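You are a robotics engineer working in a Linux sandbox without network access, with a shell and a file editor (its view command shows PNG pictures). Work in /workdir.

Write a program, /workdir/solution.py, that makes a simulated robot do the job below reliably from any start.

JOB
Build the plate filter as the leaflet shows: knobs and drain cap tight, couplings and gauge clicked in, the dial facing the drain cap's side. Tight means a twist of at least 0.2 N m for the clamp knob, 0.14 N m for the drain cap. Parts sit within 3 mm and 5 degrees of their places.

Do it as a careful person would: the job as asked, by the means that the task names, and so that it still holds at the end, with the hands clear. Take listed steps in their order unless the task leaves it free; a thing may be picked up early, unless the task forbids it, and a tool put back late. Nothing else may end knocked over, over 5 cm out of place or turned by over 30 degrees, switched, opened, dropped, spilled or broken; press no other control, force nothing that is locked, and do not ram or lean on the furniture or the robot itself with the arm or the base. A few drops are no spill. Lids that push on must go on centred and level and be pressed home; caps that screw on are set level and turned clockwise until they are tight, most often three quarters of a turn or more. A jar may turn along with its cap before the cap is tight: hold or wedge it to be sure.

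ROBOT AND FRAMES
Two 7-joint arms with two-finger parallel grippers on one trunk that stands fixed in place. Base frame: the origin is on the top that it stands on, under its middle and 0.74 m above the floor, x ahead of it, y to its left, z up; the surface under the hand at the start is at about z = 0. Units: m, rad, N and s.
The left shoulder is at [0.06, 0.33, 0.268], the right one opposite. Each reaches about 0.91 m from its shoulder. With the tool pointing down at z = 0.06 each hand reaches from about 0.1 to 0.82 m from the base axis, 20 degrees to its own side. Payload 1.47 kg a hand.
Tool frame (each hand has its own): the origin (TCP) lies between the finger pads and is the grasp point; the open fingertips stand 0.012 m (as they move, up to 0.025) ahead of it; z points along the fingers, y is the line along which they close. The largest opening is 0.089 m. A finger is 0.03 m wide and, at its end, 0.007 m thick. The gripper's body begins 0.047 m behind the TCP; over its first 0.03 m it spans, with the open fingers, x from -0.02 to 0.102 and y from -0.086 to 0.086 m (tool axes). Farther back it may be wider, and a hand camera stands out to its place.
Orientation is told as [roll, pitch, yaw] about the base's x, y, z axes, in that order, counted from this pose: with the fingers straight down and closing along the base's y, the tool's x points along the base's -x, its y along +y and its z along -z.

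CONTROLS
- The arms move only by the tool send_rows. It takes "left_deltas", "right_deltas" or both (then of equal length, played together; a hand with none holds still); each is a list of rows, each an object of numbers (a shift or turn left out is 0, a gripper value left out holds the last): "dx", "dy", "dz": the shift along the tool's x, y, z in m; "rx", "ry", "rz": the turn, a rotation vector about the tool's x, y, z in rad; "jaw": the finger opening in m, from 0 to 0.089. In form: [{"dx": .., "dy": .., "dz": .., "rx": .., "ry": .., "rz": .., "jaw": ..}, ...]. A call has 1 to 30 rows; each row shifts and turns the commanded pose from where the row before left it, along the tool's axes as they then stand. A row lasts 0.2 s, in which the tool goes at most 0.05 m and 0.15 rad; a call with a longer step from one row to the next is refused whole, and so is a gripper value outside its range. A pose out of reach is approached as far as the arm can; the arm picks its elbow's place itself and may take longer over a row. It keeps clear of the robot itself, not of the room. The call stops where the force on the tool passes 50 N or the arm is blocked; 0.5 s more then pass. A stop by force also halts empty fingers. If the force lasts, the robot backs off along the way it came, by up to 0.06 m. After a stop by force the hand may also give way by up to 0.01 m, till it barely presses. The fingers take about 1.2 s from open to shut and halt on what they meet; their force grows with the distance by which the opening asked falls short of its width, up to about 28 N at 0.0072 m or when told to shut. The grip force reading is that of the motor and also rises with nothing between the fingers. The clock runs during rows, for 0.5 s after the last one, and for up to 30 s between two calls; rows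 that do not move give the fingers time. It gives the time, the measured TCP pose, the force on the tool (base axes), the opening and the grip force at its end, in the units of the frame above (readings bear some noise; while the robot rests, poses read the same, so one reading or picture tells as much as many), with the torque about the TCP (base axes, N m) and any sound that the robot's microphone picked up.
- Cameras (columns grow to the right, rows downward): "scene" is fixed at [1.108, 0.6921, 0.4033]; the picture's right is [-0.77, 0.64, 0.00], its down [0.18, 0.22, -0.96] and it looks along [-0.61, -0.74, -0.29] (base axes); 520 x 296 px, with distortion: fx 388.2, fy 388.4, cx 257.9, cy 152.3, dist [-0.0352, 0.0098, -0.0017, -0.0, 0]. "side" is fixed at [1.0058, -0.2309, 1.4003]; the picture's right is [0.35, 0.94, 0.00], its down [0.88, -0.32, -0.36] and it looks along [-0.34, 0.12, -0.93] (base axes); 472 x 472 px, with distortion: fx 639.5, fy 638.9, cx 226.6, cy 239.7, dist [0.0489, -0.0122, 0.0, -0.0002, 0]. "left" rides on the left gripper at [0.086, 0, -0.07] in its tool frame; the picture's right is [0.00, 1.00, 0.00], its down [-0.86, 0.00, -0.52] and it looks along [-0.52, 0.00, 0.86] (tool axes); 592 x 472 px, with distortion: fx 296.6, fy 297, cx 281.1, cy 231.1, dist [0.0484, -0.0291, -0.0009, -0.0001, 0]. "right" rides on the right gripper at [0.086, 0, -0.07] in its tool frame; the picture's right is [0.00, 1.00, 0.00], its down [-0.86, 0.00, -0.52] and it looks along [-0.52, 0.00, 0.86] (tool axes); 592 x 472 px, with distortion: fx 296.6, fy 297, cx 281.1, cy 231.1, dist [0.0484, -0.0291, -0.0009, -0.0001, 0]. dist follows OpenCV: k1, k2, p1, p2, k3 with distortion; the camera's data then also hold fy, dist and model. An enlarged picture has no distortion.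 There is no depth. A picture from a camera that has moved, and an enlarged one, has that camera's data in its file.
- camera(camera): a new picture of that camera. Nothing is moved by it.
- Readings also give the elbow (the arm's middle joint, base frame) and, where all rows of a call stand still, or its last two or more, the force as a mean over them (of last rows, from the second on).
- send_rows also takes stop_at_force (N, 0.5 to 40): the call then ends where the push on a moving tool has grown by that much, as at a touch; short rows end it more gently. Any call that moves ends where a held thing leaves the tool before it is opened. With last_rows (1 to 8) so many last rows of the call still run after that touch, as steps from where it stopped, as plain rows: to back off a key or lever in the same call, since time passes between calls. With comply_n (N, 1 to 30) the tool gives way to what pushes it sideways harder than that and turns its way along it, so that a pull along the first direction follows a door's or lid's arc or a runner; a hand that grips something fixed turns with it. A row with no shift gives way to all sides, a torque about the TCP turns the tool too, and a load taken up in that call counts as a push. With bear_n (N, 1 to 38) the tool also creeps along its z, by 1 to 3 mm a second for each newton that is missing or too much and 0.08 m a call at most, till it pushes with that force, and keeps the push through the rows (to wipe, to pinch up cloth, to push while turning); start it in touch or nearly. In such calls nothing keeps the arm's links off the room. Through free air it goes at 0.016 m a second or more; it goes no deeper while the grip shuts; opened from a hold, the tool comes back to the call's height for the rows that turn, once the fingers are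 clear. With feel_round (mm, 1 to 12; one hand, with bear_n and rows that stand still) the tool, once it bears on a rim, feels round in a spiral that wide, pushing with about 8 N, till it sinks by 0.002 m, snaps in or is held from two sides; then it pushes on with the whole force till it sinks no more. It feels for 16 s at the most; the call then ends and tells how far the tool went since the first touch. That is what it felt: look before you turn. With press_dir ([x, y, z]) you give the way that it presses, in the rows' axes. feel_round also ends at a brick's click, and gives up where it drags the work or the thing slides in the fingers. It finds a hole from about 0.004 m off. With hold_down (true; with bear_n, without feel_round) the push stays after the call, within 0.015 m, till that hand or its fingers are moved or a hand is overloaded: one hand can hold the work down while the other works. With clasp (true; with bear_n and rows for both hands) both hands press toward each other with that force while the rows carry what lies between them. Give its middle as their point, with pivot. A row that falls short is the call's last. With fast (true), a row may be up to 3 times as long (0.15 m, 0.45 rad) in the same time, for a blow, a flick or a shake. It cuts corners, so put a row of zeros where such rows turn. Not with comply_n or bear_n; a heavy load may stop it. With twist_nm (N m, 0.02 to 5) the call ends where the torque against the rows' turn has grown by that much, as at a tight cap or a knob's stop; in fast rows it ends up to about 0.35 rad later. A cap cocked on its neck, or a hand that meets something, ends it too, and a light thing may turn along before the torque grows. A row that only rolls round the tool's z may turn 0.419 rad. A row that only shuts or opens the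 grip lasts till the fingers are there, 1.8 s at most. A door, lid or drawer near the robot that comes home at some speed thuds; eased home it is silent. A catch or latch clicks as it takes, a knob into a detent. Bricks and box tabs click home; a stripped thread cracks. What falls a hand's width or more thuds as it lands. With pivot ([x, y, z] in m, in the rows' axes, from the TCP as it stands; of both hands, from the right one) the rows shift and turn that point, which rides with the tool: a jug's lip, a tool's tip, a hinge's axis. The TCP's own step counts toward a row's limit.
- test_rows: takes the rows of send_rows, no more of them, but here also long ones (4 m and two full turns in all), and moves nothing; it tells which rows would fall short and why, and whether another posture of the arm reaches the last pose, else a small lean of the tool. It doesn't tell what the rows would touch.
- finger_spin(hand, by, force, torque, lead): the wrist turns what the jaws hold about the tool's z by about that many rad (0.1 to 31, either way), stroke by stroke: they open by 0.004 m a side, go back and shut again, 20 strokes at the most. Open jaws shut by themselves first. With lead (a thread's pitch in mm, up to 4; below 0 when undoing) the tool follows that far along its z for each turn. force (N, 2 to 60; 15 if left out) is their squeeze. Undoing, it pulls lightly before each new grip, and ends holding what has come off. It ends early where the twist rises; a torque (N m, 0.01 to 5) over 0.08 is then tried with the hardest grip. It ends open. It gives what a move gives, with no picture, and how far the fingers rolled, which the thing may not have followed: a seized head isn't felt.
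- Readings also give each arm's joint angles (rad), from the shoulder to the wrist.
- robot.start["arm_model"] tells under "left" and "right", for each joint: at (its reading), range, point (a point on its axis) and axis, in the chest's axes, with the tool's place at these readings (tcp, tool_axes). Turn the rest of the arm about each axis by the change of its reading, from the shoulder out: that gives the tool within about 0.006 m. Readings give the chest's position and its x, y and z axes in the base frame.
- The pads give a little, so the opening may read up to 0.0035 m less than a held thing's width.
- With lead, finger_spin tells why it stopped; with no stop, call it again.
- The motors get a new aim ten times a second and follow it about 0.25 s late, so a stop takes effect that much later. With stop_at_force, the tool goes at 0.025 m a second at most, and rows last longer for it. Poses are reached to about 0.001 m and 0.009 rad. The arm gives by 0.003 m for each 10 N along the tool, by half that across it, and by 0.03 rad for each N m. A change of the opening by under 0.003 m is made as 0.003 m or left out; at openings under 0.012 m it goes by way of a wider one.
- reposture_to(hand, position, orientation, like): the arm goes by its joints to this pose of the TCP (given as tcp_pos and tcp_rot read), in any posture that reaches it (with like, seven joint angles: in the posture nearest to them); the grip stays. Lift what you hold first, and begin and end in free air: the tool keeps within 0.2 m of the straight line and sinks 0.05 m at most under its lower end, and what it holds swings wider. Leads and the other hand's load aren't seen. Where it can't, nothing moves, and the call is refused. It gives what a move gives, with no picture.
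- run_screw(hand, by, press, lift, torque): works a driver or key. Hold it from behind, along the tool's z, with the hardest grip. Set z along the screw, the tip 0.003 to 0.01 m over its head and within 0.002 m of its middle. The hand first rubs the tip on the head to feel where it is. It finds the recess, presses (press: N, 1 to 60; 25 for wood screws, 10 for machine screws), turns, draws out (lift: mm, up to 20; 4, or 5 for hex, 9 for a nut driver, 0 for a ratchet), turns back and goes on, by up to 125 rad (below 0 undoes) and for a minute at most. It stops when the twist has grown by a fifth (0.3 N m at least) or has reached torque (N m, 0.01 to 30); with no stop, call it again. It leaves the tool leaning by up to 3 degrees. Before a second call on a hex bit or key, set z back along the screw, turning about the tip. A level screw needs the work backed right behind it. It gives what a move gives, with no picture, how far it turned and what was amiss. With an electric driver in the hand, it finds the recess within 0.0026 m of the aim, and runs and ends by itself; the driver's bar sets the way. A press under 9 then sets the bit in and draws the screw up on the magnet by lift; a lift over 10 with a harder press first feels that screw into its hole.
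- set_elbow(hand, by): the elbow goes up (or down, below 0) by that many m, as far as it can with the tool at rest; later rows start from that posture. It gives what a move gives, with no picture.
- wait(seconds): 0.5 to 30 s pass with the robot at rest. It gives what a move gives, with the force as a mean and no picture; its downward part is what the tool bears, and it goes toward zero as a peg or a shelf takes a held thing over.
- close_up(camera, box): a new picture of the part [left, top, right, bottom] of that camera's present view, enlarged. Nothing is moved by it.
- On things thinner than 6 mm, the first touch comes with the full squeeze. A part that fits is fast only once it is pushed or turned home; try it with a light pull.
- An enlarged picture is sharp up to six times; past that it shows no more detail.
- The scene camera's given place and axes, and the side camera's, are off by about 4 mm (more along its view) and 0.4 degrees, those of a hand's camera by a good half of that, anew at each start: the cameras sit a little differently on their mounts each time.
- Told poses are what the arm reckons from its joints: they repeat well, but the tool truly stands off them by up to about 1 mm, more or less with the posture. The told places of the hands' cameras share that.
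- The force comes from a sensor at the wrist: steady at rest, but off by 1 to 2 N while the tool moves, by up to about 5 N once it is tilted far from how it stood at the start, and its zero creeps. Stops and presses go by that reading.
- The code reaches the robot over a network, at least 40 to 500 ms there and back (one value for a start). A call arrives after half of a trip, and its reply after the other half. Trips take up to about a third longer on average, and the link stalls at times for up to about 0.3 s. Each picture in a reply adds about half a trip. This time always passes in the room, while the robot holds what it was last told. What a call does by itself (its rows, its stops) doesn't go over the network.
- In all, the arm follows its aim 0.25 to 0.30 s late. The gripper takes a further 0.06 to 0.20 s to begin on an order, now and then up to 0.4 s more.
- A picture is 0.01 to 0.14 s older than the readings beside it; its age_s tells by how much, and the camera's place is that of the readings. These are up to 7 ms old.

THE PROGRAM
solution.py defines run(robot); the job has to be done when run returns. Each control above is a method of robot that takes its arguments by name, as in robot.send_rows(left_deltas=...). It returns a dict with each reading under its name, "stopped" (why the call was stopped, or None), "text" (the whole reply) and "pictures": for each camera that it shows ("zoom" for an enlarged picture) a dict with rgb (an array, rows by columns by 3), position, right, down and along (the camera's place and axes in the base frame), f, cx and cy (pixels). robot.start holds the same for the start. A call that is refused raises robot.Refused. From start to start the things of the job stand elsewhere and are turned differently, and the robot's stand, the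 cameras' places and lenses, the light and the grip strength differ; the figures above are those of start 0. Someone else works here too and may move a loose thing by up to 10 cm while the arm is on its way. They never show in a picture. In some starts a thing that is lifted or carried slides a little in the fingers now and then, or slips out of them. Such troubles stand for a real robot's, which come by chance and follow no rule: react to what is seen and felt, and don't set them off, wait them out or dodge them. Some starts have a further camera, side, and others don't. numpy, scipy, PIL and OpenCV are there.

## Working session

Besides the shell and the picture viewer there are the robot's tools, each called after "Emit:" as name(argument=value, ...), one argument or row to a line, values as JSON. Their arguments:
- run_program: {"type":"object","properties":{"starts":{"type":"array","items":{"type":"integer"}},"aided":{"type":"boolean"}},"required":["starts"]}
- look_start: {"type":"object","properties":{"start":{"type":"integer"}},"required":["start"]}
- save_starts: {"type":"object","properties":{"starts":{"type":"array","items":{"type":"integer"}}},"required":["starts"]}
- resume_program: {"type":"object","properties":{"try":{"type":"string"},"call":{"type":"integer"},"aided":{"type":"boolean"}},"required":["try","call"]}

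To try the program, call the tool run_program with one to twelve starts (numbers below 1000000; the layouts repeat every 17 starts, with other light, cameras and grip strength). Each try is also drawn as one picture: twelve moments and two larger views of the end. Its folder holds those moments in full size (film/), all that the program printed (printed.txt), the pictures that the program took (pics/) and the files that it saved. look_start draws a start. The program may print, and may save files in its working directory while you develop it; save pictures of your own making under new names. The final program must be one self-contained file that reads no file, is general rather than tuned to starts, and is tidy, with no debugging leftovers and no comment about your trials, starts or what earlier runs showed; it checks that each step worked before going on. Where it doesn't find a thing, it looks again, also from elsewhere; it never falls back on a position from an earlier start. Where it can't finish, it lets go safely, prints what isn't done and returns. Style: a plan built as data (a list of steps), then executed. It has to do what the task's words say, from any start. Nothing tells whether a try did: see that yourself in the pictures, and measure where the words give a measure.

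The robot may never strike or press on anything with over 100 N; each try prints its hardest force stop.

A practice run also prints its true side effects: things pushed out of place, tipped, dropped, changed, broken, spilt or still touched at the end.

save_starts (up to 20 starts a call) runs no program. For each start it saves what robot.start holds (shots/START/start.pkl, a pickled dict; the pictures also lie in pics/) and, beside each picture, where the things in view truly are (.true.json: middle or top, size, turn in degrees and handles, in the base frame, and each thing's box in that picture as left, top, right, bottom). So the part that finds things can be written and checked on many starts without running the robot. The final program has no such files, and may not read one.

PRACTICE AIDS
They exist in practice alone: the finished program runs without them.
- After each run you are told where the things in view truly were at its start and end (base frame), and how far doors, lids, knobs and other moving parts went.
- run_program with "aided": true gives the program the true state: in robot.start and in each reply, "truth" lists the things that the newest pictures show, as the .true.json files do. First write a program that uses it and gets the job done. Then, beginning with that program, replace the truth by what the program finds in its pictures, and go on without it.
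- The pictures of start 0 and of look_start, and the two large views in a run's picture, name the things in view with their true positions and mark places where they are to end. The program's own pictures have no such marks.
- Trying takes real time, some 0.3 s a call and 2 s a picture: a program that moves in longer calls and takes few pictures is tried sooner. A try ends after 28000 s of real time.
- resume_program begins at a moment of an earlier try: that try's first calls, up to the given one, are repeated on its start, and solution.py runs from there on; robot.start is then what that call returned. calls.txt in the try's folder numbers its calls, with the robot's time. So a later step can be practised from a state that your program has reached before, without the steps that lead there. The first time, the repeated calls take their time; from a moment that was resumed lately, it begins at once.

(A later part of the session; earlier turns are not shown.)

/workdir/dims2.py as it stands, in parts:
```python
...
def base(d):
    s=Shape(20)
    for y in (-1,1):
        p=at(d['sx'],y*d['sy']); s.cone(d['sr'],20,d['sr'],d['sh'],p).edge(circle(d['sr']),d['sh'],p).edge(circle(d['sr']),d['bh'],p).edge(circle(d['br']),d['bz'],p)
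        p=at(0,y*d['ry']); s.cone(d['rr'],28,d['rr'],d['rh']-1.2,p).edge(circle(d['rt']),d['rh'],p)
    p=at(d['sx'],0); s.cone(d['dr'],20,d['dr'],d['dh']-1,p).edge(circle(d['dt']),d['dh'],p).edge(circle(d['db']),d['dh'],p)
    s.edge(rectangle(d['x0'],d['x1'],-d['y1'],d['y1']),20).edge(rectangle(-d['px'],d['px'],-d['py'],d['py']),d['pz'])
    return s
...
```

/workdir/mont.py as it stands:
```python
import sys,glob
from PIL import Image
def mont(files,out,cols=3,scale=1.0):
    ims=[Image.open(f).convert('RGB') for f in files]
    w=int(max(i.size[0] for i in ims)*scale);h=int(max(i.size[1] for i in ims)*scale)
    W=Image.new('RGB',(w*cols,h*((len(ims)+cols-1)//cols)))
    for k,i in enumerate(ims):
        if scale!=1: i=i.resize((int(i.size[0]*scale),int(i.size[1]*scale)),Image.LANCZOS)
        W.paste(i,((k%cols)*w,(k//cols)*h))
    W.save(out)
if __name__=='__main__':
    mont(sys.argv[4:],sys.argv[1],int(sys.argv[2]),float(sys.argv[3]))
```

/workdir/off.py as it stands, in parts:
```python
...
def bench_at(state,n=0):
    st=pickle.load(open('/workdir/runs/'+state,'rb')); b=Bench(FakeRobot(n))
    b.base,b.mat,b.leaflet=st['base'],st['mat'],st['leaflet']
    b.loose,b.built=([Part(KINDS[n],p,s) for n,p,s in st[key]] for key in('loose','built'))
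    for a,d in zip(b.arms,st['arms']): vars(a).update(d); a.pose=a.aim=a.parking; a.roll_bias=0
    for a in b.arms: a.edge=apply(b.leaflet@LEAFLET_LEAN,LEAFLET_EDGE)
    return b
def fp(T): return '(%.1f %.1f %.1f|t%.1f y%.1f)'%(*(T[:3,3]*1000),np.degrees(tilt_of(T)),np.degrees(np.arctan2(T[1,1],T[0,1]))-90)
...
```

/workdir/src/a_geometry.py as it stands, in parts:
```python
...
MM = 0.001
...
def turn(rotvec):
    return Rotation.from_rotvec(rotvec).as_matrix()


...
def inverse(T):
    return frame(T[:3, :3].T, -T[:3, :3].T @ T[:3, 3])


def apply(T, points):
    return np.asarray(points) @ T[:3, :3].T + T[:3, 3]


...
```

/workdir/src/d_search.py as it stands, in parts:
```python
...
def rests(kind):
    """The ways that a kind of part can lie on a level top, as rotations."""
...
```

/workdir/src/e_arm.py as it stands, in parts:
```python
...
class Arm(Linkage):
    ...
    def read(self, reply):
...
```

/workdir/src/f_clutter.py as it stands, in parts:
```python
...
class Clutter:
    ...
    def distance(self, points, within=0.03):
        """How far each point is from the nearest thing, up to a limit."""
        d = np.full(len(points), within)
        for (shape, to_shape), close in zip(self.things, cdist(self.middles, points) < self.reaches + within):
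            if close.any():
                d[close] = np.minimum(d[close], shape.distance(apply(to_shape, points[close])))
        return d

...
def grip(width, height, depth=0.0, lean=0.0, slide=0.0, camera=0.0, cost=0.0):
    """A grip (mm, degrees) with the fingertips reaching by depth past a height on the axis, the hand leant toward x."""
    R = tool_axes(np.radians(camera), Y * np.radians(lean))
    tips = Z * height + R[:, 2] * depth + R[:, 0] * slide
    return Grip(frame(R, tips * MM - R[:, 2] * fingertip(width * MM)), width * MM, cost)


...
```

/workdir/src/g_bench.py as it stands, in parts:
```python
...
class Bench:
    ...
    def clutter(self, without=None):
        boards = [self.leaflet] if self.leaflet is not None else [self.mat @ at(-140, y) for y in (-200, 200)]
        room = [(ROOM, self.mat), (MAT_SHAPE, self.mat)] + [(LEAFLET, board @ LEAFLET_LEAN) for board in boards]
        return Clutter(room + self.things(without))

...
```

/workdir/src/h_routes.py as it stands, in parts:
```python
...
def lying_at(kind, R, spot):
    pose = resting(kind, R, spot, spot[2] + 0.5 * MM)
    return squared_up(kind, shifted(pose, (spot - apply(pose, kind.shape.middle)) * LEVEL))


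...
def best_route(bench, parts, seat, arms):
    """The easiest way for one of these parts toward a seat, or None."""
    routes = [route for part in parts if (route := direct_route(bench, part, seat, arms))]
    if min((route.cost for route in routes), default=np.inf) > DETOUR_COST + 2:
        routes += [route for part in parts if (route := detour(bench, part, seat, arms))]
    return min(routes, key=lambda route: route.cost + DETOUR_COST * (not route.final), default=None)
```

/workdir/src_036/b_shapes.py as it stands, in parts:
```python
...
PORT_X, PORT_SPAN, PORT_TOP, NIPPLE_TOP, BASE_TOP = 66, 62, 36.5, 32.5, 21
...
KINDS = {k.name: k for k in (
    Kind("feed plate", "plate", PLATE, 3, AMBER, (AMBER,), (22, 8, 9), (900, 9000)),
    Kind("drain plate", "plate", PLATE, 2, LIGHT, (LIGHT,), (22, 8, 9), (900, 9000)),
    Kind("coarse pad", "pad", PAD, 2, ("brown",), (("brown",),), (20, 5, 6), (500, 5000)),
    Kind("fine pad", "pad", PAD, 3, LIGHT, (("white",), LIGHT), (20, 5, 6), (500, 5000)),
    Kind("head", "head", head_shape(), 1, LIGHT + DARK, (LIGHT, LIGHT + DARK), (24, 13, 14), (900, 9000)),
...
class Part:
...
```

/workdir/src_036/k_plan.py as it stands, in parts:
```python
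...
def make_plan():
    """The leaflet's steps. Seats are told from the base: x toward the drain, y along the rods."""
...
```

```bash
cd /workdir && cat src/f_clutter.py; sed -n 300,330p src/e_arm.py
```

```text
# ---------------------------------------------------------------- keeping the hand clear

BODY = [(np.add(lo, hi) / 2 * MM, np.subtract(hi, lo) / 2 * MM) for lo, hi in (
    ((-30, -53, -90), (30, 53, -45)), ((-43, -53, -165), (43, 53, -88)), ((-65, -21, -124), (-30, 21, -79)),
    ((68, -18, -108), (111, 18, -60)), ((52, -18, -125), (75, 18, -92)), ((30, -18, -165), (100, 18, -105)))]
CORNERS = np.array(list(itertools.product((-1, 1), repeat=3)))
TIP_EDGES = np.array(list(itertools.product(np.linspace(-1, 1, 9), (-1, 1), (0.5, 1))))


class Clutter:
    """Everything that a hand might meet, as shapes with their poses."""

    def __init__(self, things):
        self.things = [(shape, inverse(pose)) for shape, pose in things]
        self.middles = np.array([apply(pose, shape.middle) for shape, pose in things])
        self.reaches = np.array([[shape.reach] for shape, _ in things])
        self.cloud = np.asfortranarray(np.vstack([apply(pose, shape.skin) for shape, pose in things]))

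    def distance(self, points, within=0.03):
        """How far each point is from the nearest thing, up to a limit."""
        d = np.full(len(points), within)
        for (shape, to_shape), close in zip(self.things, cdist(self.middles, points) < self.reaches + within):
            if close.any():
                d[close] = np.minimum(d[close], shape.distance(apply(to_shape, points[close])))
        return d

    def gaps(self, arm, tool, opening, load=None):
        """The least gap that the hand and wrist leave at a pose, and the gap to the things' edges alone."""
        boxes = finger_boxes(opening) + BODY
        if load is not None:
            skin = apply(load.pose, load.kind.shape.skin)
            boxes.append(((skin.max(0) + skin.min(0)) / 2, (skin.max(0) - skin.min(0)) / 2))
        cloud = tool[:3, :3].T @ (self.cloud.T - tool[:3, 3:])
        cloud = cloud[:, (np.abs(cloud[0] - 0.02) < 0.115) & (np.abs(cloud[1]) < 0.115) & (np.abs(cloud[2] + 0.04) < 0.15)]
        to_edges = 0.03
        for middle, half in boxes if cloud.size else ():
            out = [np.abs(cloud[k] - middle[k]) - half[k] for k in range(3)]
            outside = np.sqrt(sum(np.maximum(each, 0) ** 2 for each in out))
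            to_edges = min(to_edges, (outside + np.minimum(np.maximum.reduce(out), 0)).min())
        if to_edges < 0:
            return to_edges, to_edges
        probes = np.vstack([m + h * CORNERS for m, h in boxes] + [m + h * TIP_EDGES for m, h in boxes[:2]])
        end, way = arm.forearm(tool)
        balls = np.array([apply(tool, (0, 0, -0.19)), apply(tool, WRIST), end, end - 0.09 * way, end - 0.18 * way])
        to_wrist = (self.distance(balls, 0.12) - (0.055, 0.065, 0.08, 0.075, 0.07)).min()
        return min(to_edges, to_wrist, self.distance(apply(tool, probes)).min()), to_edges

    def in_sight(self, point, eye):
        ray = point + unit(eye - point) * np.arange(0.02, np.linalg.norm(eye - point), 0.005)[:, None]
        return self.distance(ray).min() > 0.004


# ---------------------------------------------------------------- ways to hold a part

@dataclass(eq=False)
class Grip:
    tool: np.ndarray      # the tool's pose in the part's frame
    width: float
    cost: float


def grip(width, height, depth=0.0, lean=0.0, slide=0.0, camera=0.0, cost=0.0):
    """A grip (mm, degrees) with the fingertips reaching by depth past a height on the axis, the hand leant toward x."""
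    R = tool_axes(np.radians(camera), Y * np.radians(lean))
    tips = Z * height + R[:, 2] * depth + R[:, 0] * slide
    return Grip(frame(R, tips * MM - R[:, 2] * fingertip(width * MM)), width * MM, cost)


def grips(width, heights, leans=(0,), depths=(0,), slides=(0,), cameras=(0,), cost=0.0):
    """Every blend of these choices; the earlier entries of each list are the better ones."""
    choices = itertools.product(*map(enumerate, (heights, leans, depths, slides, cameras)))
    return [grip(width, height, depth, lean, slide, camera, cost + 0.7 * h + 0.15 * i + 0.35 * j + 0.15 * k + 0.2 * n)
            for (h, height), (i, lean), (j, depth), (k, slide), (n, camera) in choices]


GRIPS = {       # with which a part can be put in its place
    "plate": grips(56, (1, 2.2, 4, 6, 7.8), cameras=(90,))
    + grips(56, (1, 2.2, 4, 7.8), slides=(0, 9, -9), cameras=(101, 79, 112, 68), cost=1.2),
    "head": grips(56, (2, 4, 7, 9.5), cameras=(90,)) + grips(56, (4, 9.5), slides=(0, 9, -9), cameras=(105, 75), cost=1.8),
    "pad": grips(46, (1.4,)) + grips(46, (2.6, 3.8), cost=1.5)
    + grips(46, (2.7,), (18, 28), slides=(-11.5,), cost=1.6) + grips(46, (2.7,), (18, 28), slides=(11.5,), cameras=(180,), cost=1.6),
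    "knob": grips(27.5, (16, 21)),
    "cap": grips(25.7, (4, 8)) + grips(25.7, (7,), (15, 25), cameras=(0, 180), cost=0.6),
    "coupling": grips(20, (22,), (60, 52), (2.5, 1.2), (0, -3, -6), (180,))
    + grips(20, (22,), (68, 75), (2.5, 1.2), (4.5, 2.5), (180,), cost=0.15)
    + grips(20, (22,), (45, 38), (2.5, 1.2), (6, 9), cost=0.8),
    "gauge": grips(40, (54,), (50, 60, 42, 70), (3, 1, -1.5), (8, 4))
    + grips(40, (54,), (62, 69, 75), (3, 1, -1.5), (-7, -3), (180,)),
}
BOTH_WAYS, ENDWISE = (0, 180), (90, 270)
SPARE_GRIPS = {     # with which it can only be laid down elsewhere, or another way up
    "knob": grips(28.5, (24.5,), (45, 60, 90, 120, 135), (8, 5, 2), (0,), BOTH_WAYS, 1)
    + grips(28.5, (24.5,), (90,), (5, 2), (9, -9), BOTH_WAYS, 1.5) + grips(16.8, (3,), (90,), (4, 1), (0,), BOTH_WAYS, 1.5)
    + grips(30, (15,), (90,), (4, 0, -3), (0, 8, -8), ENDWISE, 1.5) + grips(28.5, (28,), (180,), cost=1),
    "cap": grips(25.7, (9,), (45, 60, 90, 135), (3,), (0,), BOTH_WAYS, 1) + grips(17, (8.5,), (90,), (3, -3), (0,), ENDWISE, 1.5),
    "coupling": grips(20, (21,), (90, 105, 120), (5, 2.5, 0.6), (0, 7, -7), BOTH_WAYS)
    + grips(49, (24.5,), (90,), (4, 1), (0, 8, -8), ENDWISE, 1.5),
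    "gauge": grips(40, (54,), (90, 105, 120), (5, 1.5, -2.5), (0, 7, -7), BOTH_WAYS)
    + grips(40, (54,), (90,), (4, -2.5), (0,), (28, -28, 152, 208), 0.5) + grips(74, (37,), (90,), (4, 1), (0,), ENDWISE, 2),
}
SPINS = {"plate": spread(2), "head": spread(2), "pad": spread(24), "knob": spread(6), "cap": spread(24),
         "coupling": spread(18), "gauge": spread(2)}
ROUND = ("pad", "cap", "coupling")
LEAST_GAP, WIDE, NARROW = 0.6 * MM, 15 * MM, 7 * MM


@dataclass(eq=False)
class Hold:
    """A grip of an arm on a part at some pose, the part spun about its axis as its symmetry allows."""
    arm: Arm
    grip: Grip
    spin: float
    tool: np.ndarray
    opening: float
    cost: float


def best_hold(clutter, arm, grip, pose, spins, slacks, bias=None):
    """The easiest clear way for an arm to have this grip on a part at a pose, or None."""
    tools = [spun(pose, spin) @ grip.tool for spin in spins]
    costs = [arm.strain(tool) + (bias(spin) if bias else 0) for spin, tool in zip(spins, tools)]
    best = None
    for k in np.argsort(costs):
        if costs[k] >= (best.cost - 0.05 if best else np.inf):
            break
        for tight, slack in enumerate(slacks):
            cost = costs[k] + 0.5 * tight
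            for height, ample in ((0, 5 * MM), (0.015, 14 * MM), (0.04, 14 * MM)):
                gap, room = clutter.gaps(arm, raised(tools[k], height), grip.width + slack)
                cost += max(1 - room / ample, 0) ** 2
                if gap < LEAST_GAP or best and cost >= best.cost:
                    break
            else:
                best = Hold(arm, grip, spins[k], tools[k], grip.width + slack, cost)
    return best


def tilt_of(pose):
    return angle_between(pose[:3, 2], Z)


def squared_up(kind, pose):
    """A round part's pose, spun so that its x points as far up as it can."""
    if kind.family not in ROUND:
        return pose
    up = Z @ pose[:3, :3] + 0.02 * X @ pose[:3, :3]
    return spun(pose, np.arctan2(up[1], up[0]))


def spins_of(kind, pose):
    return spread(12) if kind.family == "knob" and tilt_of(pose) > 0.8 else SPINS[kind.family]

    def reposture(self, pose, like=None):
        """Go by the joints, into the posture nearest to the one given or else into an easy one."""
        if like is None:
            choices = self.shoulder_angles(self.forearm(pose)[0])
            like = (*choices[np.argmin(self.unease(choices))], 1.9, 0, 1.3, self.roll_sign * self.roll_at(pose))
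        self.call("reposture_to", hand=self.side, position=pose[:3, 3].tolist(), like=[float(q) for q in like],
                  orientation=Rotation.from_matrix(pose[:3, :3] @ DOWN).as_euler("xyz").tolist())
        self.expect(pose)

    def swivel_for(self, poses):
        """If rows through these poses would make the posture uneasy, go up and swivel the elbow. Gives whether it did."""
        def cost(posture):
            unease = self.unease(self.follow(posture, poses))
            return unease.max() + unease[-1]
        as_it_is = cost(self.joints)
        lifts = (raised(self.aim, max(height - self.aim[2, 3], 0)) for height in (0.26, 0.22, 0.18))
        high = next((pose for pose in lifts if as_it_is > 0.8 and self.strain(pose) < 3), None)
        if high is None:
            return False
        lifted = self.follow(self.joints, [self.aim, *self.between(self.aim, high, 0.06, 1)])[-1]
        least, best = min(((cost(q) + 0.5 * self.unease([q, (q + lifted) / 2]).max() + 0.1 * np.linalg.norm(q - lifted), q)
                           for q in self.swivels(lifted, high)), key=lambda choice: choice[0])
        if least > as_it_is - 0.4:
            return False
        self.move(high)
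        trouble_with(self.reposture, high, best)
        return True

    def set_jaw(self, opening):
        aim = self.aim
```

```bash
cd /workdir && for d in runs/036_start* runs/037_start*; do awk -v d=$d '/=== STEP/{step=$6} /settled/{s=$0} /stop_at_force.: 3.5/{p=$0} /feel_round/{ match(p,/[lr]\([^)]*\)/); a=substr(p,RSTART,RLENGTH); match(p,/F\[[^]]*\]/); f=substr(p,RSTART,RLENGTH); match($0,/F\[[^]]*\]/); g=substr($0,RSTART,RLENGTH); match($0,/\[.the .*/); print substr(d,6),step,a,f,g,substr($0,RSTART+22,120)}' $d/dbg.txt; done | sed 's/ since the first touch//; s/went//' | cut -c1-200 | awk '$2>=17' 
```

```text
036_start0 17 r(569.3 -162.2 73.4|y1.736 l1.037,0.177) F[ 1.3  0.9 -0.6] F[0.6 0.  0.2]: [0.0006, 0.0013, -0.0049]', 'stopped in row 1 (right hand): it sank and bears again, or is held f
036_start0 19 r(555.1 0.1 72.9|y-1.046 l-1.132,-0.653) F[0.8 0.6 0.2] F[1.3 1.  1.1]: [-0.0001, 0.0007, -0.005]', 'stopped in row 1 (right hand): it sank and bears again, or is held f
036_start10 17 r(568.8 -161.3 74.0|y1.754 l1.037,0.186) F[ 0.  -1.4 -0.8] F[-1.6 -3.2  7.7]: [-0.0016, -0.0043, -0.0064]']
036_start10 19 r(555.3 -0.0 71.3|y-1.056 l-0.905,-0.521) F[ 0.6 -0.9 -1.4] F[ 0.5 -1.1 -1.7]: [0.0012, 0.0023, -0.0064]', 'stopped in row 1 (right hand): it sank and bears again, or is held f
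036_start11 17 r(561.5 -164.5 72.1|y1.400 l1.038,-0.185) F[-1.1 -0.2  0.9] F[-0.5  0.3  1.5]: [-0.0004, 0.0004, -0.0053]', 'stopped in row 1 (right hand): it sank and bears again, or is held 
036_start11 19 l(569.8 4.7 71.9|y-1.743 l-1.027,0.196) F[ 1.   0.4 -1.7] F[ 1.7  0.  -0.4] ince the first touch: [-0.0005, 0.0013, -0.0055]', 'stopped in row 1 (left hand): it sank and bears again, or
036_start13 17 r(568.2 -162.0 70.4|y1.750 l1.285,0.220) F[-1.   1.7 -2.3] F[-1.7  1.3 -0.8]: [0.0006, -0.0008, -0.0041]', 'stopped in row 1 (right hand): it sank and bears again, or is held 
036_start13 19 r(553.8 0.8 72.1|y-1.052 l-0.897,-0.516) F[1.1 0.2 0.4] F[1.1 0.1 2.1]: [0.0001, -0.0002, -0.0046]', 'stopped in row 1 (right hand): it sank and bears again, or is held 
036_start14 17 l(577.7 -121.9 70.7|y-2.104 l-1.149,0.684) F[0.3 0.2 1.1] F[ 0.8 -0.2  1.7] ince the first touch: [0.0001, 0.0009, -0.0046]', 'stopped in row 1 (left hand): it sank and bears again, or 
036_start14 19 l(569.8 1.8 74.1|y-1.755 l-1.026,0.199) F[-0.2  0.   1.2] F[-0.3  1.2  2.3] ince the first touch: [0.0001, 0.0012, -0.0052]', 'stopped in row 1 (left hand): it sank and bears again, or 
036_start14 21 r(474.6 -79.9 191.6|y-0.009 l-0.001,-1.085) F[-1.8 -0.5  0.5] F[-3.1 -8.6  9.6]: [0.0026, 0.0015, -0.0007]']
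036_start15 17 l(576.5 -24.6 71.5|y-2.102 l-0.911,0.534) F[ 0.8  0.2 -0.2] F[0.2 1.  0.3] ince the first touch: [0.0005, 0.0, -0.0049]', 'stopped in row 1 (left hand): it sank and bears again, or is h
036_start15 19 l(570.1 102.1 74.0|y-1.758 l-1.278,0.238) F[ 0.9  0.3 -0.8] F[0.5 0.2 0.3] ince the first touch: [-0.0009, 0.0016, -0.0058]', 'stopped in row 1 (left hand): it sank and bears again, or 
036_start16 17 r(569.7 -63.9 71.2|y1.754 l1.029,0.194) F[-0.6 -1.4 -2.3] F[-0.8 -1.7 -2.2]: [0.0011, 0.0019, -0.0058]', 'stopped in row 1 (right hand): it sank and bears again, or is held f
036_start16 19 l(568.8 101.1 70.7|y-1.744 l-1.026,0.179) F[ 0.2  0.1 -1.3] F[0.5 0.3 0.1] ince the first touch: [0.0001, 0.0006, -0.0042]', 'stopped in row 1 (left hand): it sank and bears again, or i
036_start4 17 r(562.5 -162.7 74.5|y1.386 l1.286,-0.227) F[0.2 0.  0. ] F[-0.1 -0.1  0.7]: [-0.0004, 0.0006, -0.0054]', 'stopped in row 1 (right hand): it sank and bears again, or is held 
036_start4 19 l(569.7 3.6 72.2|y-1.752 l-1.020,0.185) F[-0.2 -1.6 -1. ] F[-0.8 -0.7 -0.2] ince the first touch: [0.0023, -0.0004, -0.0069]', 'stopped in row 1 (left hand): it sank and bears again, or 
036_start5 17 r(561.6 -163.5 72.1|y1.395 l1.020,-0.177) F[-1.1  0.  -0.7] F[3.9 4.1 4.1]: [-0.0003, -0.0016, -0.0051]']
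036_start5 19 l(569.5 3.0 74.0|y-1.747 l-1.031,0.183) F[-0.2  0.6  0.2] F[-0.2  0.4  1.1] ince the first touch: [0.0001, 0.0012, -0.0046]', 'stopped in row 1 (left hand): it sank and bears again, or i
036_start7 17 r(569.2 -161.7 69.7|y1.751 l1.027,0.189) F[ 0.6 -0.7 -1.1] F[-0.1 -1.1 -0.1]: [0.0003, -0.0002, -0.0042]', 'stopped in row 1 (right hand): it sank and bears again, or is held 
036_start7 19 r(555.1 -0.2 70.1|y-1.052 l-0.895,-0.522) F[ 0.4 -0.5 -0.7] F[ 0.4  0.  -0.4]: [-0.0005, 0.0006, -0.0052]', 'stopped in row 1 (right hand): it sank and bears again, or is held 
036_start8 17 l(577.0 -23.0 73.8|y-2.097 l-0.904,0.541) F[-0.3 -1.1 -1. ] F[-0.9 -0.6  0. ] ince the first touch: [0.0023, -0.0002, -0.006]', 'stopped in row 1 (left hand): it sank and bears again, or
036_start8 19 l(569.6 103.8 71.8|y-1.748 l-1.030,0.178) F[-0.8 -1.5  0.5] F[-0.4 -1.6  0.9] ince the first touch: [0.0004, 0.0005, -0.0047]', 'stopped in row 1 (left hand): it sank and bears again, or
037_start18 17 r(570.4 -110.7 71.2|y1.741 l1.027,0.187) F[ 0.7  0.1 -1. ] F[-0.1 -1.   0. ]: [-0.0002, -0.0008, -0.0045]', 'stopped in row 1 (right hand): it sank and bears again, or is held
037_start18 19 r(579.1 12.8 69.8|y2.106 l0.886,0.528) F[ 1.1 -0.1 -1. ] F[ 0.1 -0.5  0.2]: [0.0011, 0.0015, -0.005]', 'stopped in row 1 (right hand): it sank and bears again, or is held fr
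037_start19 17 r(511.8 -63.0 72.8|y1.401 l1.022,-0.195) F[-0.8 -0.5 -0.4] F[-0.8 -0.2 -0.2]: [0.0009, 0.0016, -0.0049]', 'stops so far: 1, the hardest at 50 N', 'stopped in row 1 (right hand
037_start19 19 l(513.8 101.6 75.8|y-1.407 l-1.028,-0.181) F[-0.7 -0.3 -0.2] F[-1.   0.   0.2] ince the first touch: [0.0006, -0.0009, -0.0049]', 'stops so far: 1, the hardest at 50 N', 'stopped in row
037_start20 17 r(561.7 -62.5 74.6|y1.396 l1.316,-0.235) F[ 0.6 -2.7  0. ] F[ 0.3 -2.5  0.5]: [-0.0012, -0.0025, -0.0057]', 'stopped in row 1 (right hand): it sank and bears again, or is held
037_start20 19 l(570.6 106.5 69.8|y-1.756 l-1.037,0.197) F[ 0.6 -0.7 -0.4] F[ 1.3 -0.7  0.5] ince the first touch: [-0.0024, -0.0002, -0.0067]', 'stops so far: 1, the hardest at 50 N', 'stopped in row
037_start23 17 l(577.5 -122.6 68.8|y-2.110 l-0.896,0.539) F[ 1.  -0.3 -1.5] F[ 1.3 -0.5 -0.6] ince the first touch: [-0.0005, 0.0, -0.0058]', 'stopped in row 1 (left hand): it sank and bears again, or
037_start23 19 l(569.6 1.2 74.5|y-1.756 l-1.032,0.196) F[ 0.4 -0.1 -0.9] F[ 0.  -0.3 -0.6] ince the first touch: [0.0006, -0.0006, -0.006]', 'stopped in row 1 (left hand): it sank and bears again, or 
037_start23 21 r(477.7 -78.2 193.3|y-3.123 l0.023,-0.895) F[-1.   3.2 -1.2] F[3.4 5.1 6.2]: [-0.001, -0.001, -0.0018]']
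037_start24 17 r(569.5 -162.4 72.8|y1.738 l1.025,0.187) F[ 0.8  1.4 -3.8] F[-0.8  0.3 -2.8]: [0.001, 0.0005, -0.005]', 'stopped in row 1 (right hand): it sank and bears again, or is held fro
037_start24 19 r(555.0 -0.6 70.7|y-1.049 l-0.906,-0.520) F[ 1.1  1.6 -3.5] F[ 0.6  1.7 -1.5]: [-0.0005, -0.0001, -0.0039]', 'stopped in row 1 (right hand): it sank and bears again, or is held
037_start26 17 l(577.4 -122.8 73.4|y-2.103 l-1.127,0.663) F[-0.3  0.4  0. ] F[ 0.  -0.2  0.2] ince the first touch: [-0.0004, 0.0008, -0.0054]', 'stopped in row 1 (left hand): it sank and bears again,
037_start27 17 r(569.6 -164.5 75.4|y1.740 l1.030,0.171) F[-0.4 -1.6  2.5] F[ 0.1 -1.   2.5]: [-0.001, -0.0008, -0.005]', 'stopped in row 1 (right hand): it sank and bears again, or is held f
037_start27 19 r(555.3 0.8 68.5|y-1.059 l-0.908,-0.530) F[-2.9  0.3 -1.1] F[-2.3  0.6 -2. ]: [-0.0002, 0.0007, -0.0052]', 'stops so far: 1, the hardest at 50 N', 'stopped in row 1 (right han
037_start28 17 r(562.1 -163.1 71.9|y1.392 l1.015,-0.186) F[2.3 0.  1.3] F[ 2.3 -0.1  1.6]: [0.0005, 0.0002, -0.0056]', 'stopped in row 1 (right hand): it sank and bears again, or is held f
037_start28 19 l(570.1 4.4 72.3|y-1.746 l-1.326,0.231) F[ 0.   0.2 -0.1] F[-0.5  0.8  0.2] ince the first touch: [0.0012, 0.002, -0.0072]', 'stopped in row 1 (left hand): it sank and bears again, or i
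037_start29 17 r(569.4 36.2 71.6|y1.745 l1.031,0.172) F[-1.3 -1.6  1.4] F[-1.3 -1.2  2. ]: [0.0002, -0.0011, -0.0049]', 'stopped in row 1 (right hand): it sank and bears again, or is held 
037_start29 19 l(556.0 199.0 74.7|y-1.060 l-0.915,-0.513) F[-0.5  0.3 -1.9] F[-0.3  0.3 -0.9] ince the first touch: [-0.0002, -0.0004, -0.0048]', 'stopped in row 1 (left hand): it sank and bears again
037_start30 17 r(569.3 -162.0 73.4|y1.747 l1.291,0.229) F[ 0.5 -0.1 -0.2] F[ 0.9 -0.8  7.4]: [-0.002, 0.0088, -0.0029]']
037_start31 17 r(569.6 -163.8 72.4|y1.761 l1.021,0.192) F[ 0.1 -0.2 -0.7] F[-0.1 -0.2 -0.9]: [0.0, 0.0018, -0.0051]', 'stopped in row 1 (right hand): it sank and bears again, or is held from
037_start31 19 l(569.8 3.6 73.0|y-1.734 l-1.026,0.170) F[0.4 1.9 1.6] F[0.  2.6 2.8] ince the first touch: [0.0002, 0.0002, -0.0053]', 'stopped in row 1 (left hand): it sank and bears again, or is hel
037_start33 17 r(568.5 -60.9 72.9|y1.740 l1.044,0.178) F[-0.1 -0.6  0.1] F[-0.4 -1.6  0.4]: [-0.0006, -0.0019, -0.0044]', 'stopped in row 1 (right hand): it sank and bears again, or is held
037_start33 19 l(571.8 104.7 68.8|y-1.742 l-1.028,0.183) F[ 0.4 -0.6 -1.2] F[-0.8 -0.1 -0.3] ince the first touch: [0.0, 0.0007, -0.0033]', 'stopped in row 1 (left hand): it sank and bears again, or i
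```

```bash
cd /workdir && python mont.py v/m.png 2 0.6 runs/037_start30/fits/0899_check_load_81.jpg runs/037_start30/fits/0921*25.jpg runs/037_start30/fits/0962*71.jpg runs/037_start30/fits/0929*18.jpg && ls v/m.png
```

```text
v/m.png
```

View /workdir/v/m.png

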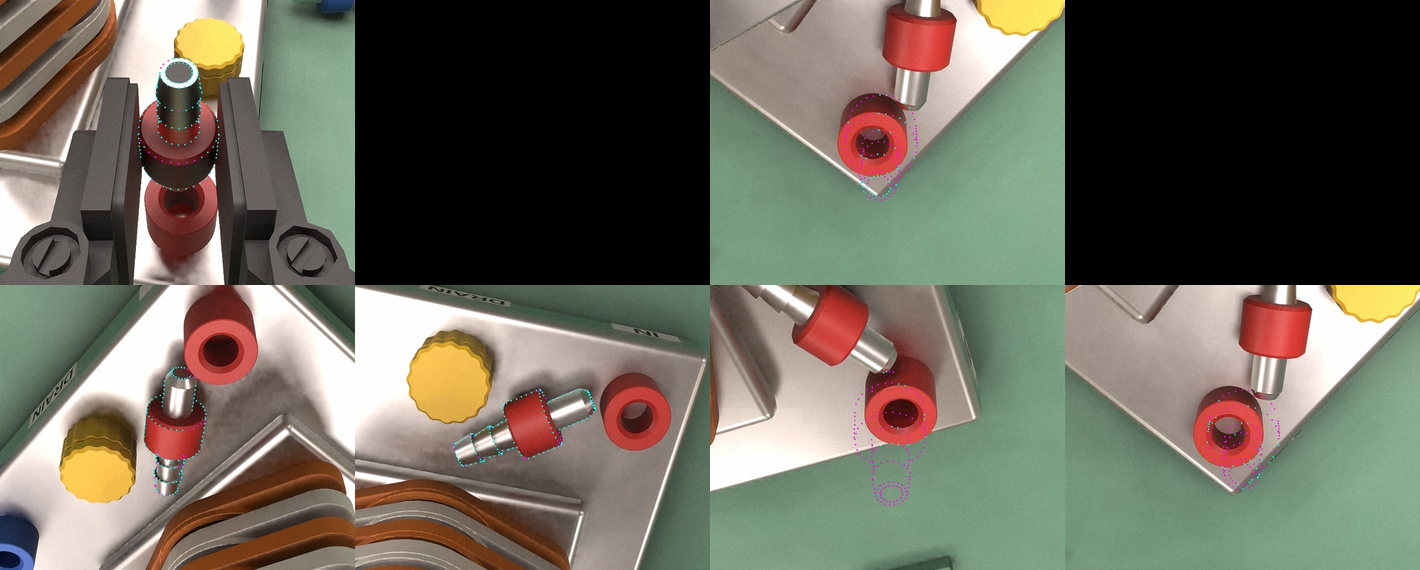

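```bash
cd /workdir && cat off.py; cat src/b_shapes.py | sed -n 95,269p
```

```text
exec(open('/workdir/dev.py').read())
np.set_printoptions(precision=3,suppress=True,linewidth=200)
class FakeRobot:
    def __init__(s,n): s.start=pickle.load(open(f'/workdir/shots/{n}/start.pkl','rb'))
def bench_at(state,n=0):
    st=pickle.load(open('/workdir/runs/'+state,'rb')); b=Bench(FakeRobot(n))
    b.base,b.mat,b.leaflet=st['base'],st['mat'],st['leaflet']
    b.loose,b.built=([Part(KINDS[n],p,s) for n,p,s in st[key]] for key in('loose','built'))
    for a,d in zip(b.arms,st['arms']): vars(a).update(d); a.pose=a.aim=a.parking; a.roll_bias=0
    for a in b.arms: a.edge=apply(b.leaflet@LEAFLET_LEAN,LEAFLET_EDGE)
    return b
def fp(T): return '(%.1f %.1f %.1f|t%.1f y%.1f)'%(*(T[:3,3]*1000),np.degrees(tilt_of(T)),np.degrees(np.arctan2(T[1,1],T[0,1]))-90)
def ft(T):
    yaw,lean=yaw_and_lean(T[:3,:3]); return '(%.1f %.1f %.1f|y%.2f l%.2f,%.2f)'%(*(T[:3,3]*1000),yaw,*lean[:2])
def fh(h): return '%s%s c%.2f g%.2f r%.1f o%.0f'%(h.arm.side[0],ft(h.tool),h.cost,h.grip.cost,h.arm.roll_at(h.tool),h.opening*1000)
def fr(r): return r and ('ROUTE ' if r.final else 'DETOUR ')+r.part.kind.name+fp(r.part.pose)+' pick '+fh(r.pick)+' put '+fh(r.put)+' to '+fp(r.seat)+' cost %.2f'%r.cost
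    def edges_from(self, eye):
        """All edge points with their tangents: the fixed edges, and the outlines of the round parts."""
        points, tangents = [self.points], [self.tangents]
        for place, r0, h0, r1, h1, outlined in self.cones:
            e = (eye - place[:3, 3]) @ place[:3, :3]
            slope = (r1 - r0) / (h1 - h0)
            cosine = (r0 + slope * (e[2] - h0)) / max(np.hypot(e[0], e[1]), 1e-9)
            if not outlined or abs(cosine) > 0.9:
                continue
            count = int(np.clip((h1 - h0) / (1.6 * MM), 2, 20))
            t = (np.arange(count)[:, None] + 0.5) / count
            for sign in (-1, 1):
                out = heading(np.arctan2(e[1], e[0]) + sign * np.arccos(cosine))
                a, b = apply(place, [out * r0 + Z * h0, out * r1 + Z * h1])
                points.append(a + t * (b - a))
                tangents.append(np.tile(unit(b - a), (count, 1)))
        return np.vstack(points), np.vstack(tangents)


def at(x, y):
    return frame(p=(x * MM, y * MM, 0))


ROD_SPAN, ROD_TOP, PEDESTAL_TOP = 42, 125, 29.7
PORT_X, PORT_SPAN, PORT_TOP, NIPPLE_TOP, BASE_TOP = 66, 62, 36.5, 32.5, 21
LAYER, PLATE_FLOOR, HEAD_THICKNESS, HEAD_TOP, PLUG = 14, 8, 14, 30, 14.2
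MAT = (-127, 198, -416, 420)
MAT_THICKNESS = 8
SIDEWAYS = frame(turn(Y * np.pi / 2), Z * 54 * MM)


def base_shape():
    """The base, from the mat's top midway between the rods; x points to the drain's side."""
    s = Shape(20)
    for outline, foot, top in ((rectangle(-37.6, 85.4, -83.5, 83.5), 0, BASE_TOP),
                               (rectangle(-27.8, 27.8, -55.8, 55.8), BASE_TOP, PEDESTAL_TOP)):
        s.prism(outline, foot, top - 0.8).edge(outline, top - 0.7)
    for side in (-1, 1):
        port, rod = at(PORT_X, side * PORT_SPAN), at(0, side * ROD_SPAN)
        s.cone(10.9, BASE_TOP, 10.9, PORT_TOP, port).edge(circle(10.9), PORT_TOP, port).edge(circle(10.9), BASE_TOP, port)
        s.bore(5.4, PORT_TOP - 1.5, (PORT_X, side * PORT_SPAN))
        s.cone(3.8, PEDESTAL_TOP, 3.8, ROD_TOP - 1.2, rod).edge(circle(3), ROD_TOP, rod)
    nipple = at(PORT_X, 0)
    s.cone(8, BASE_TOP, 8, NIPPLE_TOP - 1, nipple)
    return s.edge(circle(6.75), NIPPLE_TOP, nipple).edge(circle(4), NIPPLE_TOP, nipple)


def mat_shape():
    """The mat with its cups, pad pedestals and plate rails, in the base's frame."""
    s = Shape(0).prism(rectangle(*MAT, per_side=150), -MAT_THICKNESS, 0)
    for x, y in ((-90, 150), (-90, 220), (-50, 310)):
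        s.cone(10, 0, 10, 16, at(x, y))
    for x, y in ((65, 150), (65, 230), (145, 150), (145, 230), (145, 310)):
        s.cone(16, 0, 16, 8, at(x, y))
    for x, y, side in itertools.product((-65, 35, 135), (-335, -190), (-24, 24)):
        s.prism(rectangle(x - 26, x + 26, y + side - 2.5, y + side + 2.5, per_side=9), 0, 7)
    return s


def room_shape():
    """What the hands keep out of: the bench top, the higher bench at the left, the clutter at the back right."""
    s = Shape(0).prism(rectangle(-700, 245, -900, 700, per_side=3), -60, -MAT_THICKNESS)
    s.prism(rectangle(-700, 500, 505, 1200, per_side=60), -60, 175)
    s.prism(rectangle(-700, 500, 560, 1200, per_side=60), 175, 250)
    return s.prism(rectangle(-400, -145, -600, -290, per_side=24), -10, 70)


def leaflet_shape():
    """The leaflet's board, upright on the middle of its lower edge, facing x."""
    s = Shape(150)
    for h in range(0, 297, 27):
        s.prism(rectangle(-12, 0, -210, 210, per_side=24), h, h + 27)
    s.prisms = [s.prisms[0][:2] + (0, 297 * MM)]
    return s


def flange(thickness, middle):
    outline = lozenge(27.9, 11.9, ROD_SPAN)
    s = Shape(middle).prism(outline, 0, thickness).edge(outline, thickness - 0.3).edge(outline, 0.3)
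    for side in (-1, 1):
        s.edge(circle(4.7, (0, side * ROD_SPAN)), thickness)
    return s


def plate_shape():
    s = flange(PLATE_FLOOR, 5).cone(27.5, PLATE_FLOOR, 27.5, 10.5, outlined=False)
    return s.edge(circle(27.8), 10.8).edge(circle(25.2), 11)


def head_shape():
    s = flange(HEAD_THICKNESS, 10).cone(11, HEAD_THICKNESS, 11, HEAD_TOP)
    return s.edge(circle(11), HEAD_TOP).edge(circle(6.8), HEAD_TOP).bore(5.4, HEAD_TOP - 1.5)


def pad_shape():
    return Shape(3).cone(22.9, 0.7, 22.9, 5.3).edge(circle(22.9), 5.3).edge(circle(22.9), 0.7)


def knob_shape():
    s = Shape(20).cone(8.4, 0, 8.4, 19.5).cone(12.5, 19.5, 12.5, 29.5, outlined=False)
    s.edge(circle(8.4), 0).edge(circle(8.4), 3.5).edge(circle(12.4, lobes=6, depth=1.18), 30)
    for height in (19.5, 28.5):
        star = circle(13.9, lobes=6, depth=1.18)
        s.edge(star, height)
        s.skin = np.vstack([s.skin, s.points[-len(star):]])
    return s


def cap_shape():
    s = Shape(8.5, rough=0.5).cone(13.15, 0, 13.15, 15.6).cone(13.1, 15.6, 12, 16.9, outlined=False)
    for height in (0, 11, 15.6):
        s.edge(circle(13.1), height)
    return s.edge(circle(12.1), 16.9)


def plug(s):
    return s.cone(3.1, 0, 5, 2.9).cone(5, 2.9, 5, PLUG).edge(circle(3.1), 0)


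def coupling_shape():
    s = plug(Shape(21.2, rough=0.3)).cone(9.95, 14.9, 9.95, 27.7).edge(circle(9.8), 14.8).edge(circle(9.8), 27.8)
    for height in (28, 35, 42):
        s.cone(5.1, height, 4.1, height + 7).edge(circle(5.1), height)
    return s.edge(circle(4.1), 49).edge(circle(2.9), 49)


def gauge_shape():
    """The gauge, its dial facing x."""
    s = plug(Shape(45)).cone(7.8, PLUG, 7.8, 35).edge(circle(7.8), PLUG).cone(20, -7.6, 20, 7.6, SIDEWAYS)
    for side in (-1, 1):
        s.edge(circle(20), side * 7.6, SIDEWAYS).edge(circle(18.6), side * 9.1, SIDEWAYS)
    return s


BASE, MAT_SHAPE, ROOM, LEAFLET = base_shape(), mat_shape(), room_shape(), leaflet_shape()
LEAFLET_LEAN, LEAFLET_EDGE = frame(turn(-Y * np.radians(30))), np.array([(0, y, 297) for y in range(-210, 211, 14)]) * MM


@dataclass(eq=False)
class Kind:
    name: str
    family: str
    shape: Shape
    count: int
    colours: tuple        # what it may look like, in the light and in the shade
    cues: tuple           # sets of colours whose patches lead to it
    painted: tuple        # radius, foot and top (mm) of a stretch of the axis that has its colours
    blob: tuple           # least and greatest area (mm^2) of a patch that may be this kind


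PLATE, PAD, COUPLING = plate_shape(), pad_shape(), coupling_shape()
LIGHT, DARK, AMBER = ("white", "steel"), ("grey", "black"), ("orange", "brown")
KINDS = {k.name: k for k in (
    Kind("feed plate", "plate", PLATE, 3, AMBER, (AMBER,), (22, 8, 9), (900, 9000)),
    Kind("drain plate", "plate", PLATE, 2, LIGHT, (LIGHT,), (22, 8, 9), (900, 9000)),
    Kind("coarse pad", "pad", PAD, 2, ("brown",), (("brown",),), (20, 5, 6), (500, 5000)),
    Kind("fine pad", "pad", PAD, 3, LIGHT, (("white",), LIGHT), (20, 5, 6), (500, 5000)),
    Kind("head", "head", head_shape(), 1, LIGHT + DARK, (LIGHT, LIGHT + DARK), (24, 13, 14), (900, 9000)),
    Kind("knob", "knob", knob_shape(), 2, DARK + ("steel",), (DARK + ("steel",), ("shade",)), (11, 20, 30), (40, 1900)),
    Kind("drain cap", "cap", cap_shape(), 1, ("yellow",), (("yellow",),), (11, 5, 16), (200, 1600)),
    Kind("red coupling", "coupling", COUPLING, 1, ("red",), (("red",),), (8.5, 16, 26), (70, 900)),
    Kind("blue coupling", "coupling", COUPLING, 1, ("blue",), (("blue",),), (8.5, 16, 26), (70, 900)),
    Kind("gauge", "gauge", gauge_shape(), 1, ("yellow",), (("yellow",),), (5, 15, 30), (80, 900)),
)}


@dataclass(eq=False)
class Part:
    kind: Kind
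    pose: np.ndarray
    score: float = 0.0

    @property
    def middle(self):
        return apply(self.pose, self.kind.shape.middle)
```

```bash
cd /workdir && cat > cov.py <<'EOF'
exec(open('/workdir/off.py').read())
import sys,time
from multiprocessing import Pool
def job(a):
    state,n,name,seed,where=a
    b=bench_at(state,n); rng=np.random.default_rng(seed); kind=KINDS[name]
    b.loose=[p for p in b.loose if p.kind is not kind]
    cl=b.clutter()
    for _ in range(3000):
        R=turn(Z*rng.uniform(0,7))@rests(kind)[rng.integers(len(rests(kind)))]
        if where=='base': spot=apply(b.base,np.array([rng.uniform(-37,85),rng.uniform(-83,83),BASE_TOP])*MM)
        else:
            spot=apply(b.base,np.array([rng.uniform(-75,125),rng.uniform(-120,120),0])*MM)
        pose=lying_at(kind,R,spot)
        d=cl.distance(apply(pose,kind.shape.skin))
        if d.min()>0 and cl.distance(spot[None]+Z*0.001)[0]>0.0005: break
    else: return None
    part=Part(kind,pose,0.7); b.loose.append(part); t=time.process_time()
    r=best_route(b,[part],b.base@[s for s in make_plan() if s.part==name][0].seat.reshape(-1,4,4)[0],b.arms)
    return name,where,fp(inverse(b.base)@pose),r and (r.final,round(r.pick.grip.width*1000,1),round(r.cost,1)),round(time.process_time()-t,1)
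if __name__=='__main__':
    jobs=[(f'037_start{s}/step{k}.pkl',s,name,seed+100*s,where) for name,k in eval(sys.argv[1]) for where in('base','mat') for s in(30,19) for seed in range(int(sys.argv[2]))]
    with Pool(4) as p: out=[r for r in p.map(job,jobs,1) if r]
    import collections
    for key in dict.fromkeys(r[:2] for r in out):
        rs=[r for r in out if r[:2]==key]; print(key,'ok',sum(bool(r[3]) for r in rs),'/',len(rs),'cpu max',max(r[4] for r in rs),collections.Counter(r[3][1] for r in rs if r[3]))
        print('   none:',[r[2] for r in rs if not r[3]][:8])
EOF
nproc; cat dev.py | head -20; grep -n "def rests" -A22 src/d_search.py; time python cov.py '[("red coupling",17),("gauge",21),("knob",13),("drain cap",15)]' 8
```

```text
2
import pickle,sys,time,glob,os
for f in sorted(glob.glob('/workdir/src/*.py')): exec(compile(open(f).read(),f,'exec'))
from xl import rpy
from PIL import Image
from tt import truth
TN={'feed plate':'feed plate','drain plate':'drain plate','coarse pad':'coarse pad','fine pad':'fine pad','filter head':'head','clamp knob':'knob','drain cap':'drain cap','inlet coupling':'red coupling','outlet coupling':'blue coupling'}
def draw(v,things,scale=1):
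    im=cv2.resize(v.rgb,None,fx=scale,fy=scale).copy()
    for shape,pose in things:
        m=EdgeMatch(shape,pose,v,0.001)
        if m.count:
            px,_=v.project(apply(pose,m.points)); vote=m.pull(pose,0.0003)[2]
            for p,w in zip(px,vote): cv2.circle(im,tuple(int(round(x)) for x in (p+0.5)*scale-0.5),1,(0,255,255) if w>0.4 else (255,0,255),-1)
    return im
def sheet(ims,out,cols=3,scale=1):
    h=max(i.shape[0] for i in ims);w=max(i.shape[1] for i in ims)
    W=Image.new('RGB',(w*cols,h*((len(ims)+cols-1)//cols)))
    for k,i in enumerate(ims): W.paste(Image.fromarray(i),((k%cols)*w,(k//cols)*h))
    W.resize((int(W.size[0]*scale),int(W.size[1]*scale)),Image.LANCZOS).save(out)
def compare(parts,T,verbose=True):
103:def rests(kind):
104-    """The ways that a kind of part can lie on a level top, as rotations."""
105-    upright, lying, over = np.eye(3), turn(Y * np.pi / 2), turn(Y * np.pi)
106-    leaning = turn(Y * np.radians(76))
107-    ways = {"plate": [(upright, 24, np.pi)], "head": [(upright, 24, np.pi)], "pad": [(upright, 1, 0)],
108-            "knob": [(upright, 4, np.pi / 3), (leaning @ turn(Z * np.pi / 6), 18, 2 * np.pi), (over, 4, np.pi / 3)],
109-            "cap": [(upright, 1, 0), (lying, 9, np.pi)],
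110-            "coupling": [(lying, 24, 2 * np.pi)], "gauge": [(lying, 30, 2 * np.pi)]}[kind.family]
111-    return [turn(Z * yaw) @ R for R, count, whole in ways for yaw in spread(count, whole)]
112-
113-
114-def resting(kind, R, place, level):
115-    """The pose of a part that is turned by R and rests on a level, its coloured stretch over place."""
116-    _, foot, top = kind.painted
117-    pose = frame(R, place - R @ Z * (foot + top) / 2 * MM)
118-    return shifted(pose, Z * (level - apply(pose, kind.shape.skin)[:, 2].min()))
119-
120-
121-def colour_share(kind, pose, views, colours=None, stretch=None):
122-    """How much of a stretch of the part's axis has the colours in the pictures."""
123-    radius, foot, top = stretch or kind.painted
124-    ring = circle(radius)[::2]
125-    points = apply(pose, np.array([(x, y, h) for x, y in ring for h in (foot, top)]) * MM)multiprocessing.pool.RemoteTraceback: 
"""
Traceback (most recent call last):
  File "/workdir/cov.py", line 6, in job
    b=bench_at(state,n); rng=np.random.default_rng(seed); kind=KINDS[name]
  File "<string>", line 6, in bench_at
FileNotFoundError: [Errno 2] No such file or directory: '/workdir/runs/037_start30/step21.pkl'
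"""

The above exception was the direct cause of the following exception:

Traceback (most recent call last):
  File "/workdir/cov.py", line 23, in <module>
    with Pool(4) as p: out=[r for r in p.map(job,jobs,1) if r]
                                       ~~~~~^^^^^^^^^^^^
FileNotFoundError: [Errno 2] No such file or directory: '/workdir/runs/037_start30/step21.pkl'

real	4m5.367s
user	7m40.007s
sys	0m0.581s
```

```bash
cd /workdir && sed -i 's/for s in(30,19)/for s in(26,19)/; s/Pool(4)/Pool(2)/' cov.py && export OMP_NUM_THREADS=1 OPENBLAS_NUM_THREADS=1 && time python cov.py '[("red coupling",17),("gauge",21),("knob",13),("drain cap",15)]' 8
```

```text
('red coupling', 'base') ok 15 / 16 cpu max 8.2 Counter({20.0: 11, 49.0: 4})
   none: ['(31.5 8.6 31.4|t90.0 y-111.5)']
('red coupling', 'mat') ok 14 / 16 cpu max 6.5 Counter({20.0: 14})
   none: ['(89.0 67.5 10.4|t90.0 y-242.5)', '(-64.8 -3.1 10.4|t90.0 y-243.3)']
('gauge', 'base') ok 9 / 16 cpu max 4.4 Counter({40.0: 9})
   none: ['(26.5 107.2 29.3|t90.0 y-54.4)', '(71.8 78.7 29.3|t90.0 y-183.8)', '(-55.1 -62.9 29.3|t90.0 y-19.5)', '(37.5 24.4 29.3|t90.0 y-268.4)', '(-65.0 -46.0 29.3|t90.0 y-42.1)', '(-55.8 69.4 29.3|t90.0 y7.5)', '(82.6 106.8 29.3|t90.0 y-146.4)']
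('gauge', 'mat') ok 11 / 16 cpu max 3.3 Counter({40.0: 9, 74.0: 2})
   none: ['(82.2 96.4 8.3|t90.0 y-200.2)', '(-76.6 51.2 8.3|t90.0 y-86.7)', '(-44.3 -105.2 8.3|t90.0 y-1.6)', '(-49.7 14.9 8.3|t90.0 y-102.8)', '(-87.9 -59.8 8.3|t90.0 y56.0)']
('knob', 'base') ok 16 / 16 cpu max 10.4 Counter({28.5: 7, 30.0: 4, 16.8: 3, 27.5: 2})
   none: []
('knob', 'mat') ok 15 / 16 cpu max 23.6 Counter({28.5: 9, 27.5: 3, 30.0: 2, 16.8: 1})
   none: ['(112.2 66.6 30.0|t180.0 y-28.6)']
('drain cap', 'base') ok 4 / 16 cpu max 7.4 Counter({25.7: 4})
   none: ['(-29.2 -60.6 34.7|t90.0 y45.3)', '(56.6 16.0 34.6|t90.0 y-40.9)', '(-16.8 82.1 34.6|t90.0 y-226.2)', '(68.9 26.1 34.6|t90.0 y-24.1)', '(56.3 90.2 34.7|t90.0 y-259.1)', '(29.4 69.8 34.7|t90.0 y-116.2)', '(77.4 32.6 34.7|t90.0 y-7.6)', '(53.1 -23.6 34.7|t90.0 y-182.2)']
('drain cap', 'mat') ok 2 / 16 cpu max 6.6 Counter({25.7: 2})
   none: ['(-66.0 -90.3 13.7|t90.0 y45.3)', '(-5.5 -98.9 13.6|t90.0 y-176.0)', '(93.2 -110.3 13.6|t90.0 y-191.0)', '(-57.6 102.7 13.6|t90.0 y62.2)', '(79.1 126.7 13.7|t90.0 y-259.1)', '(36.2 104.3 13.7|t90.0 y-116.2)', '(-62.0 48.1 13.7|t90.0 y-26.0)', '(107.2 47.6 13.7|t90.0 y-7.6)']
real	3m51.975s
user	7m30.958s
sys	0m0.266s
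```

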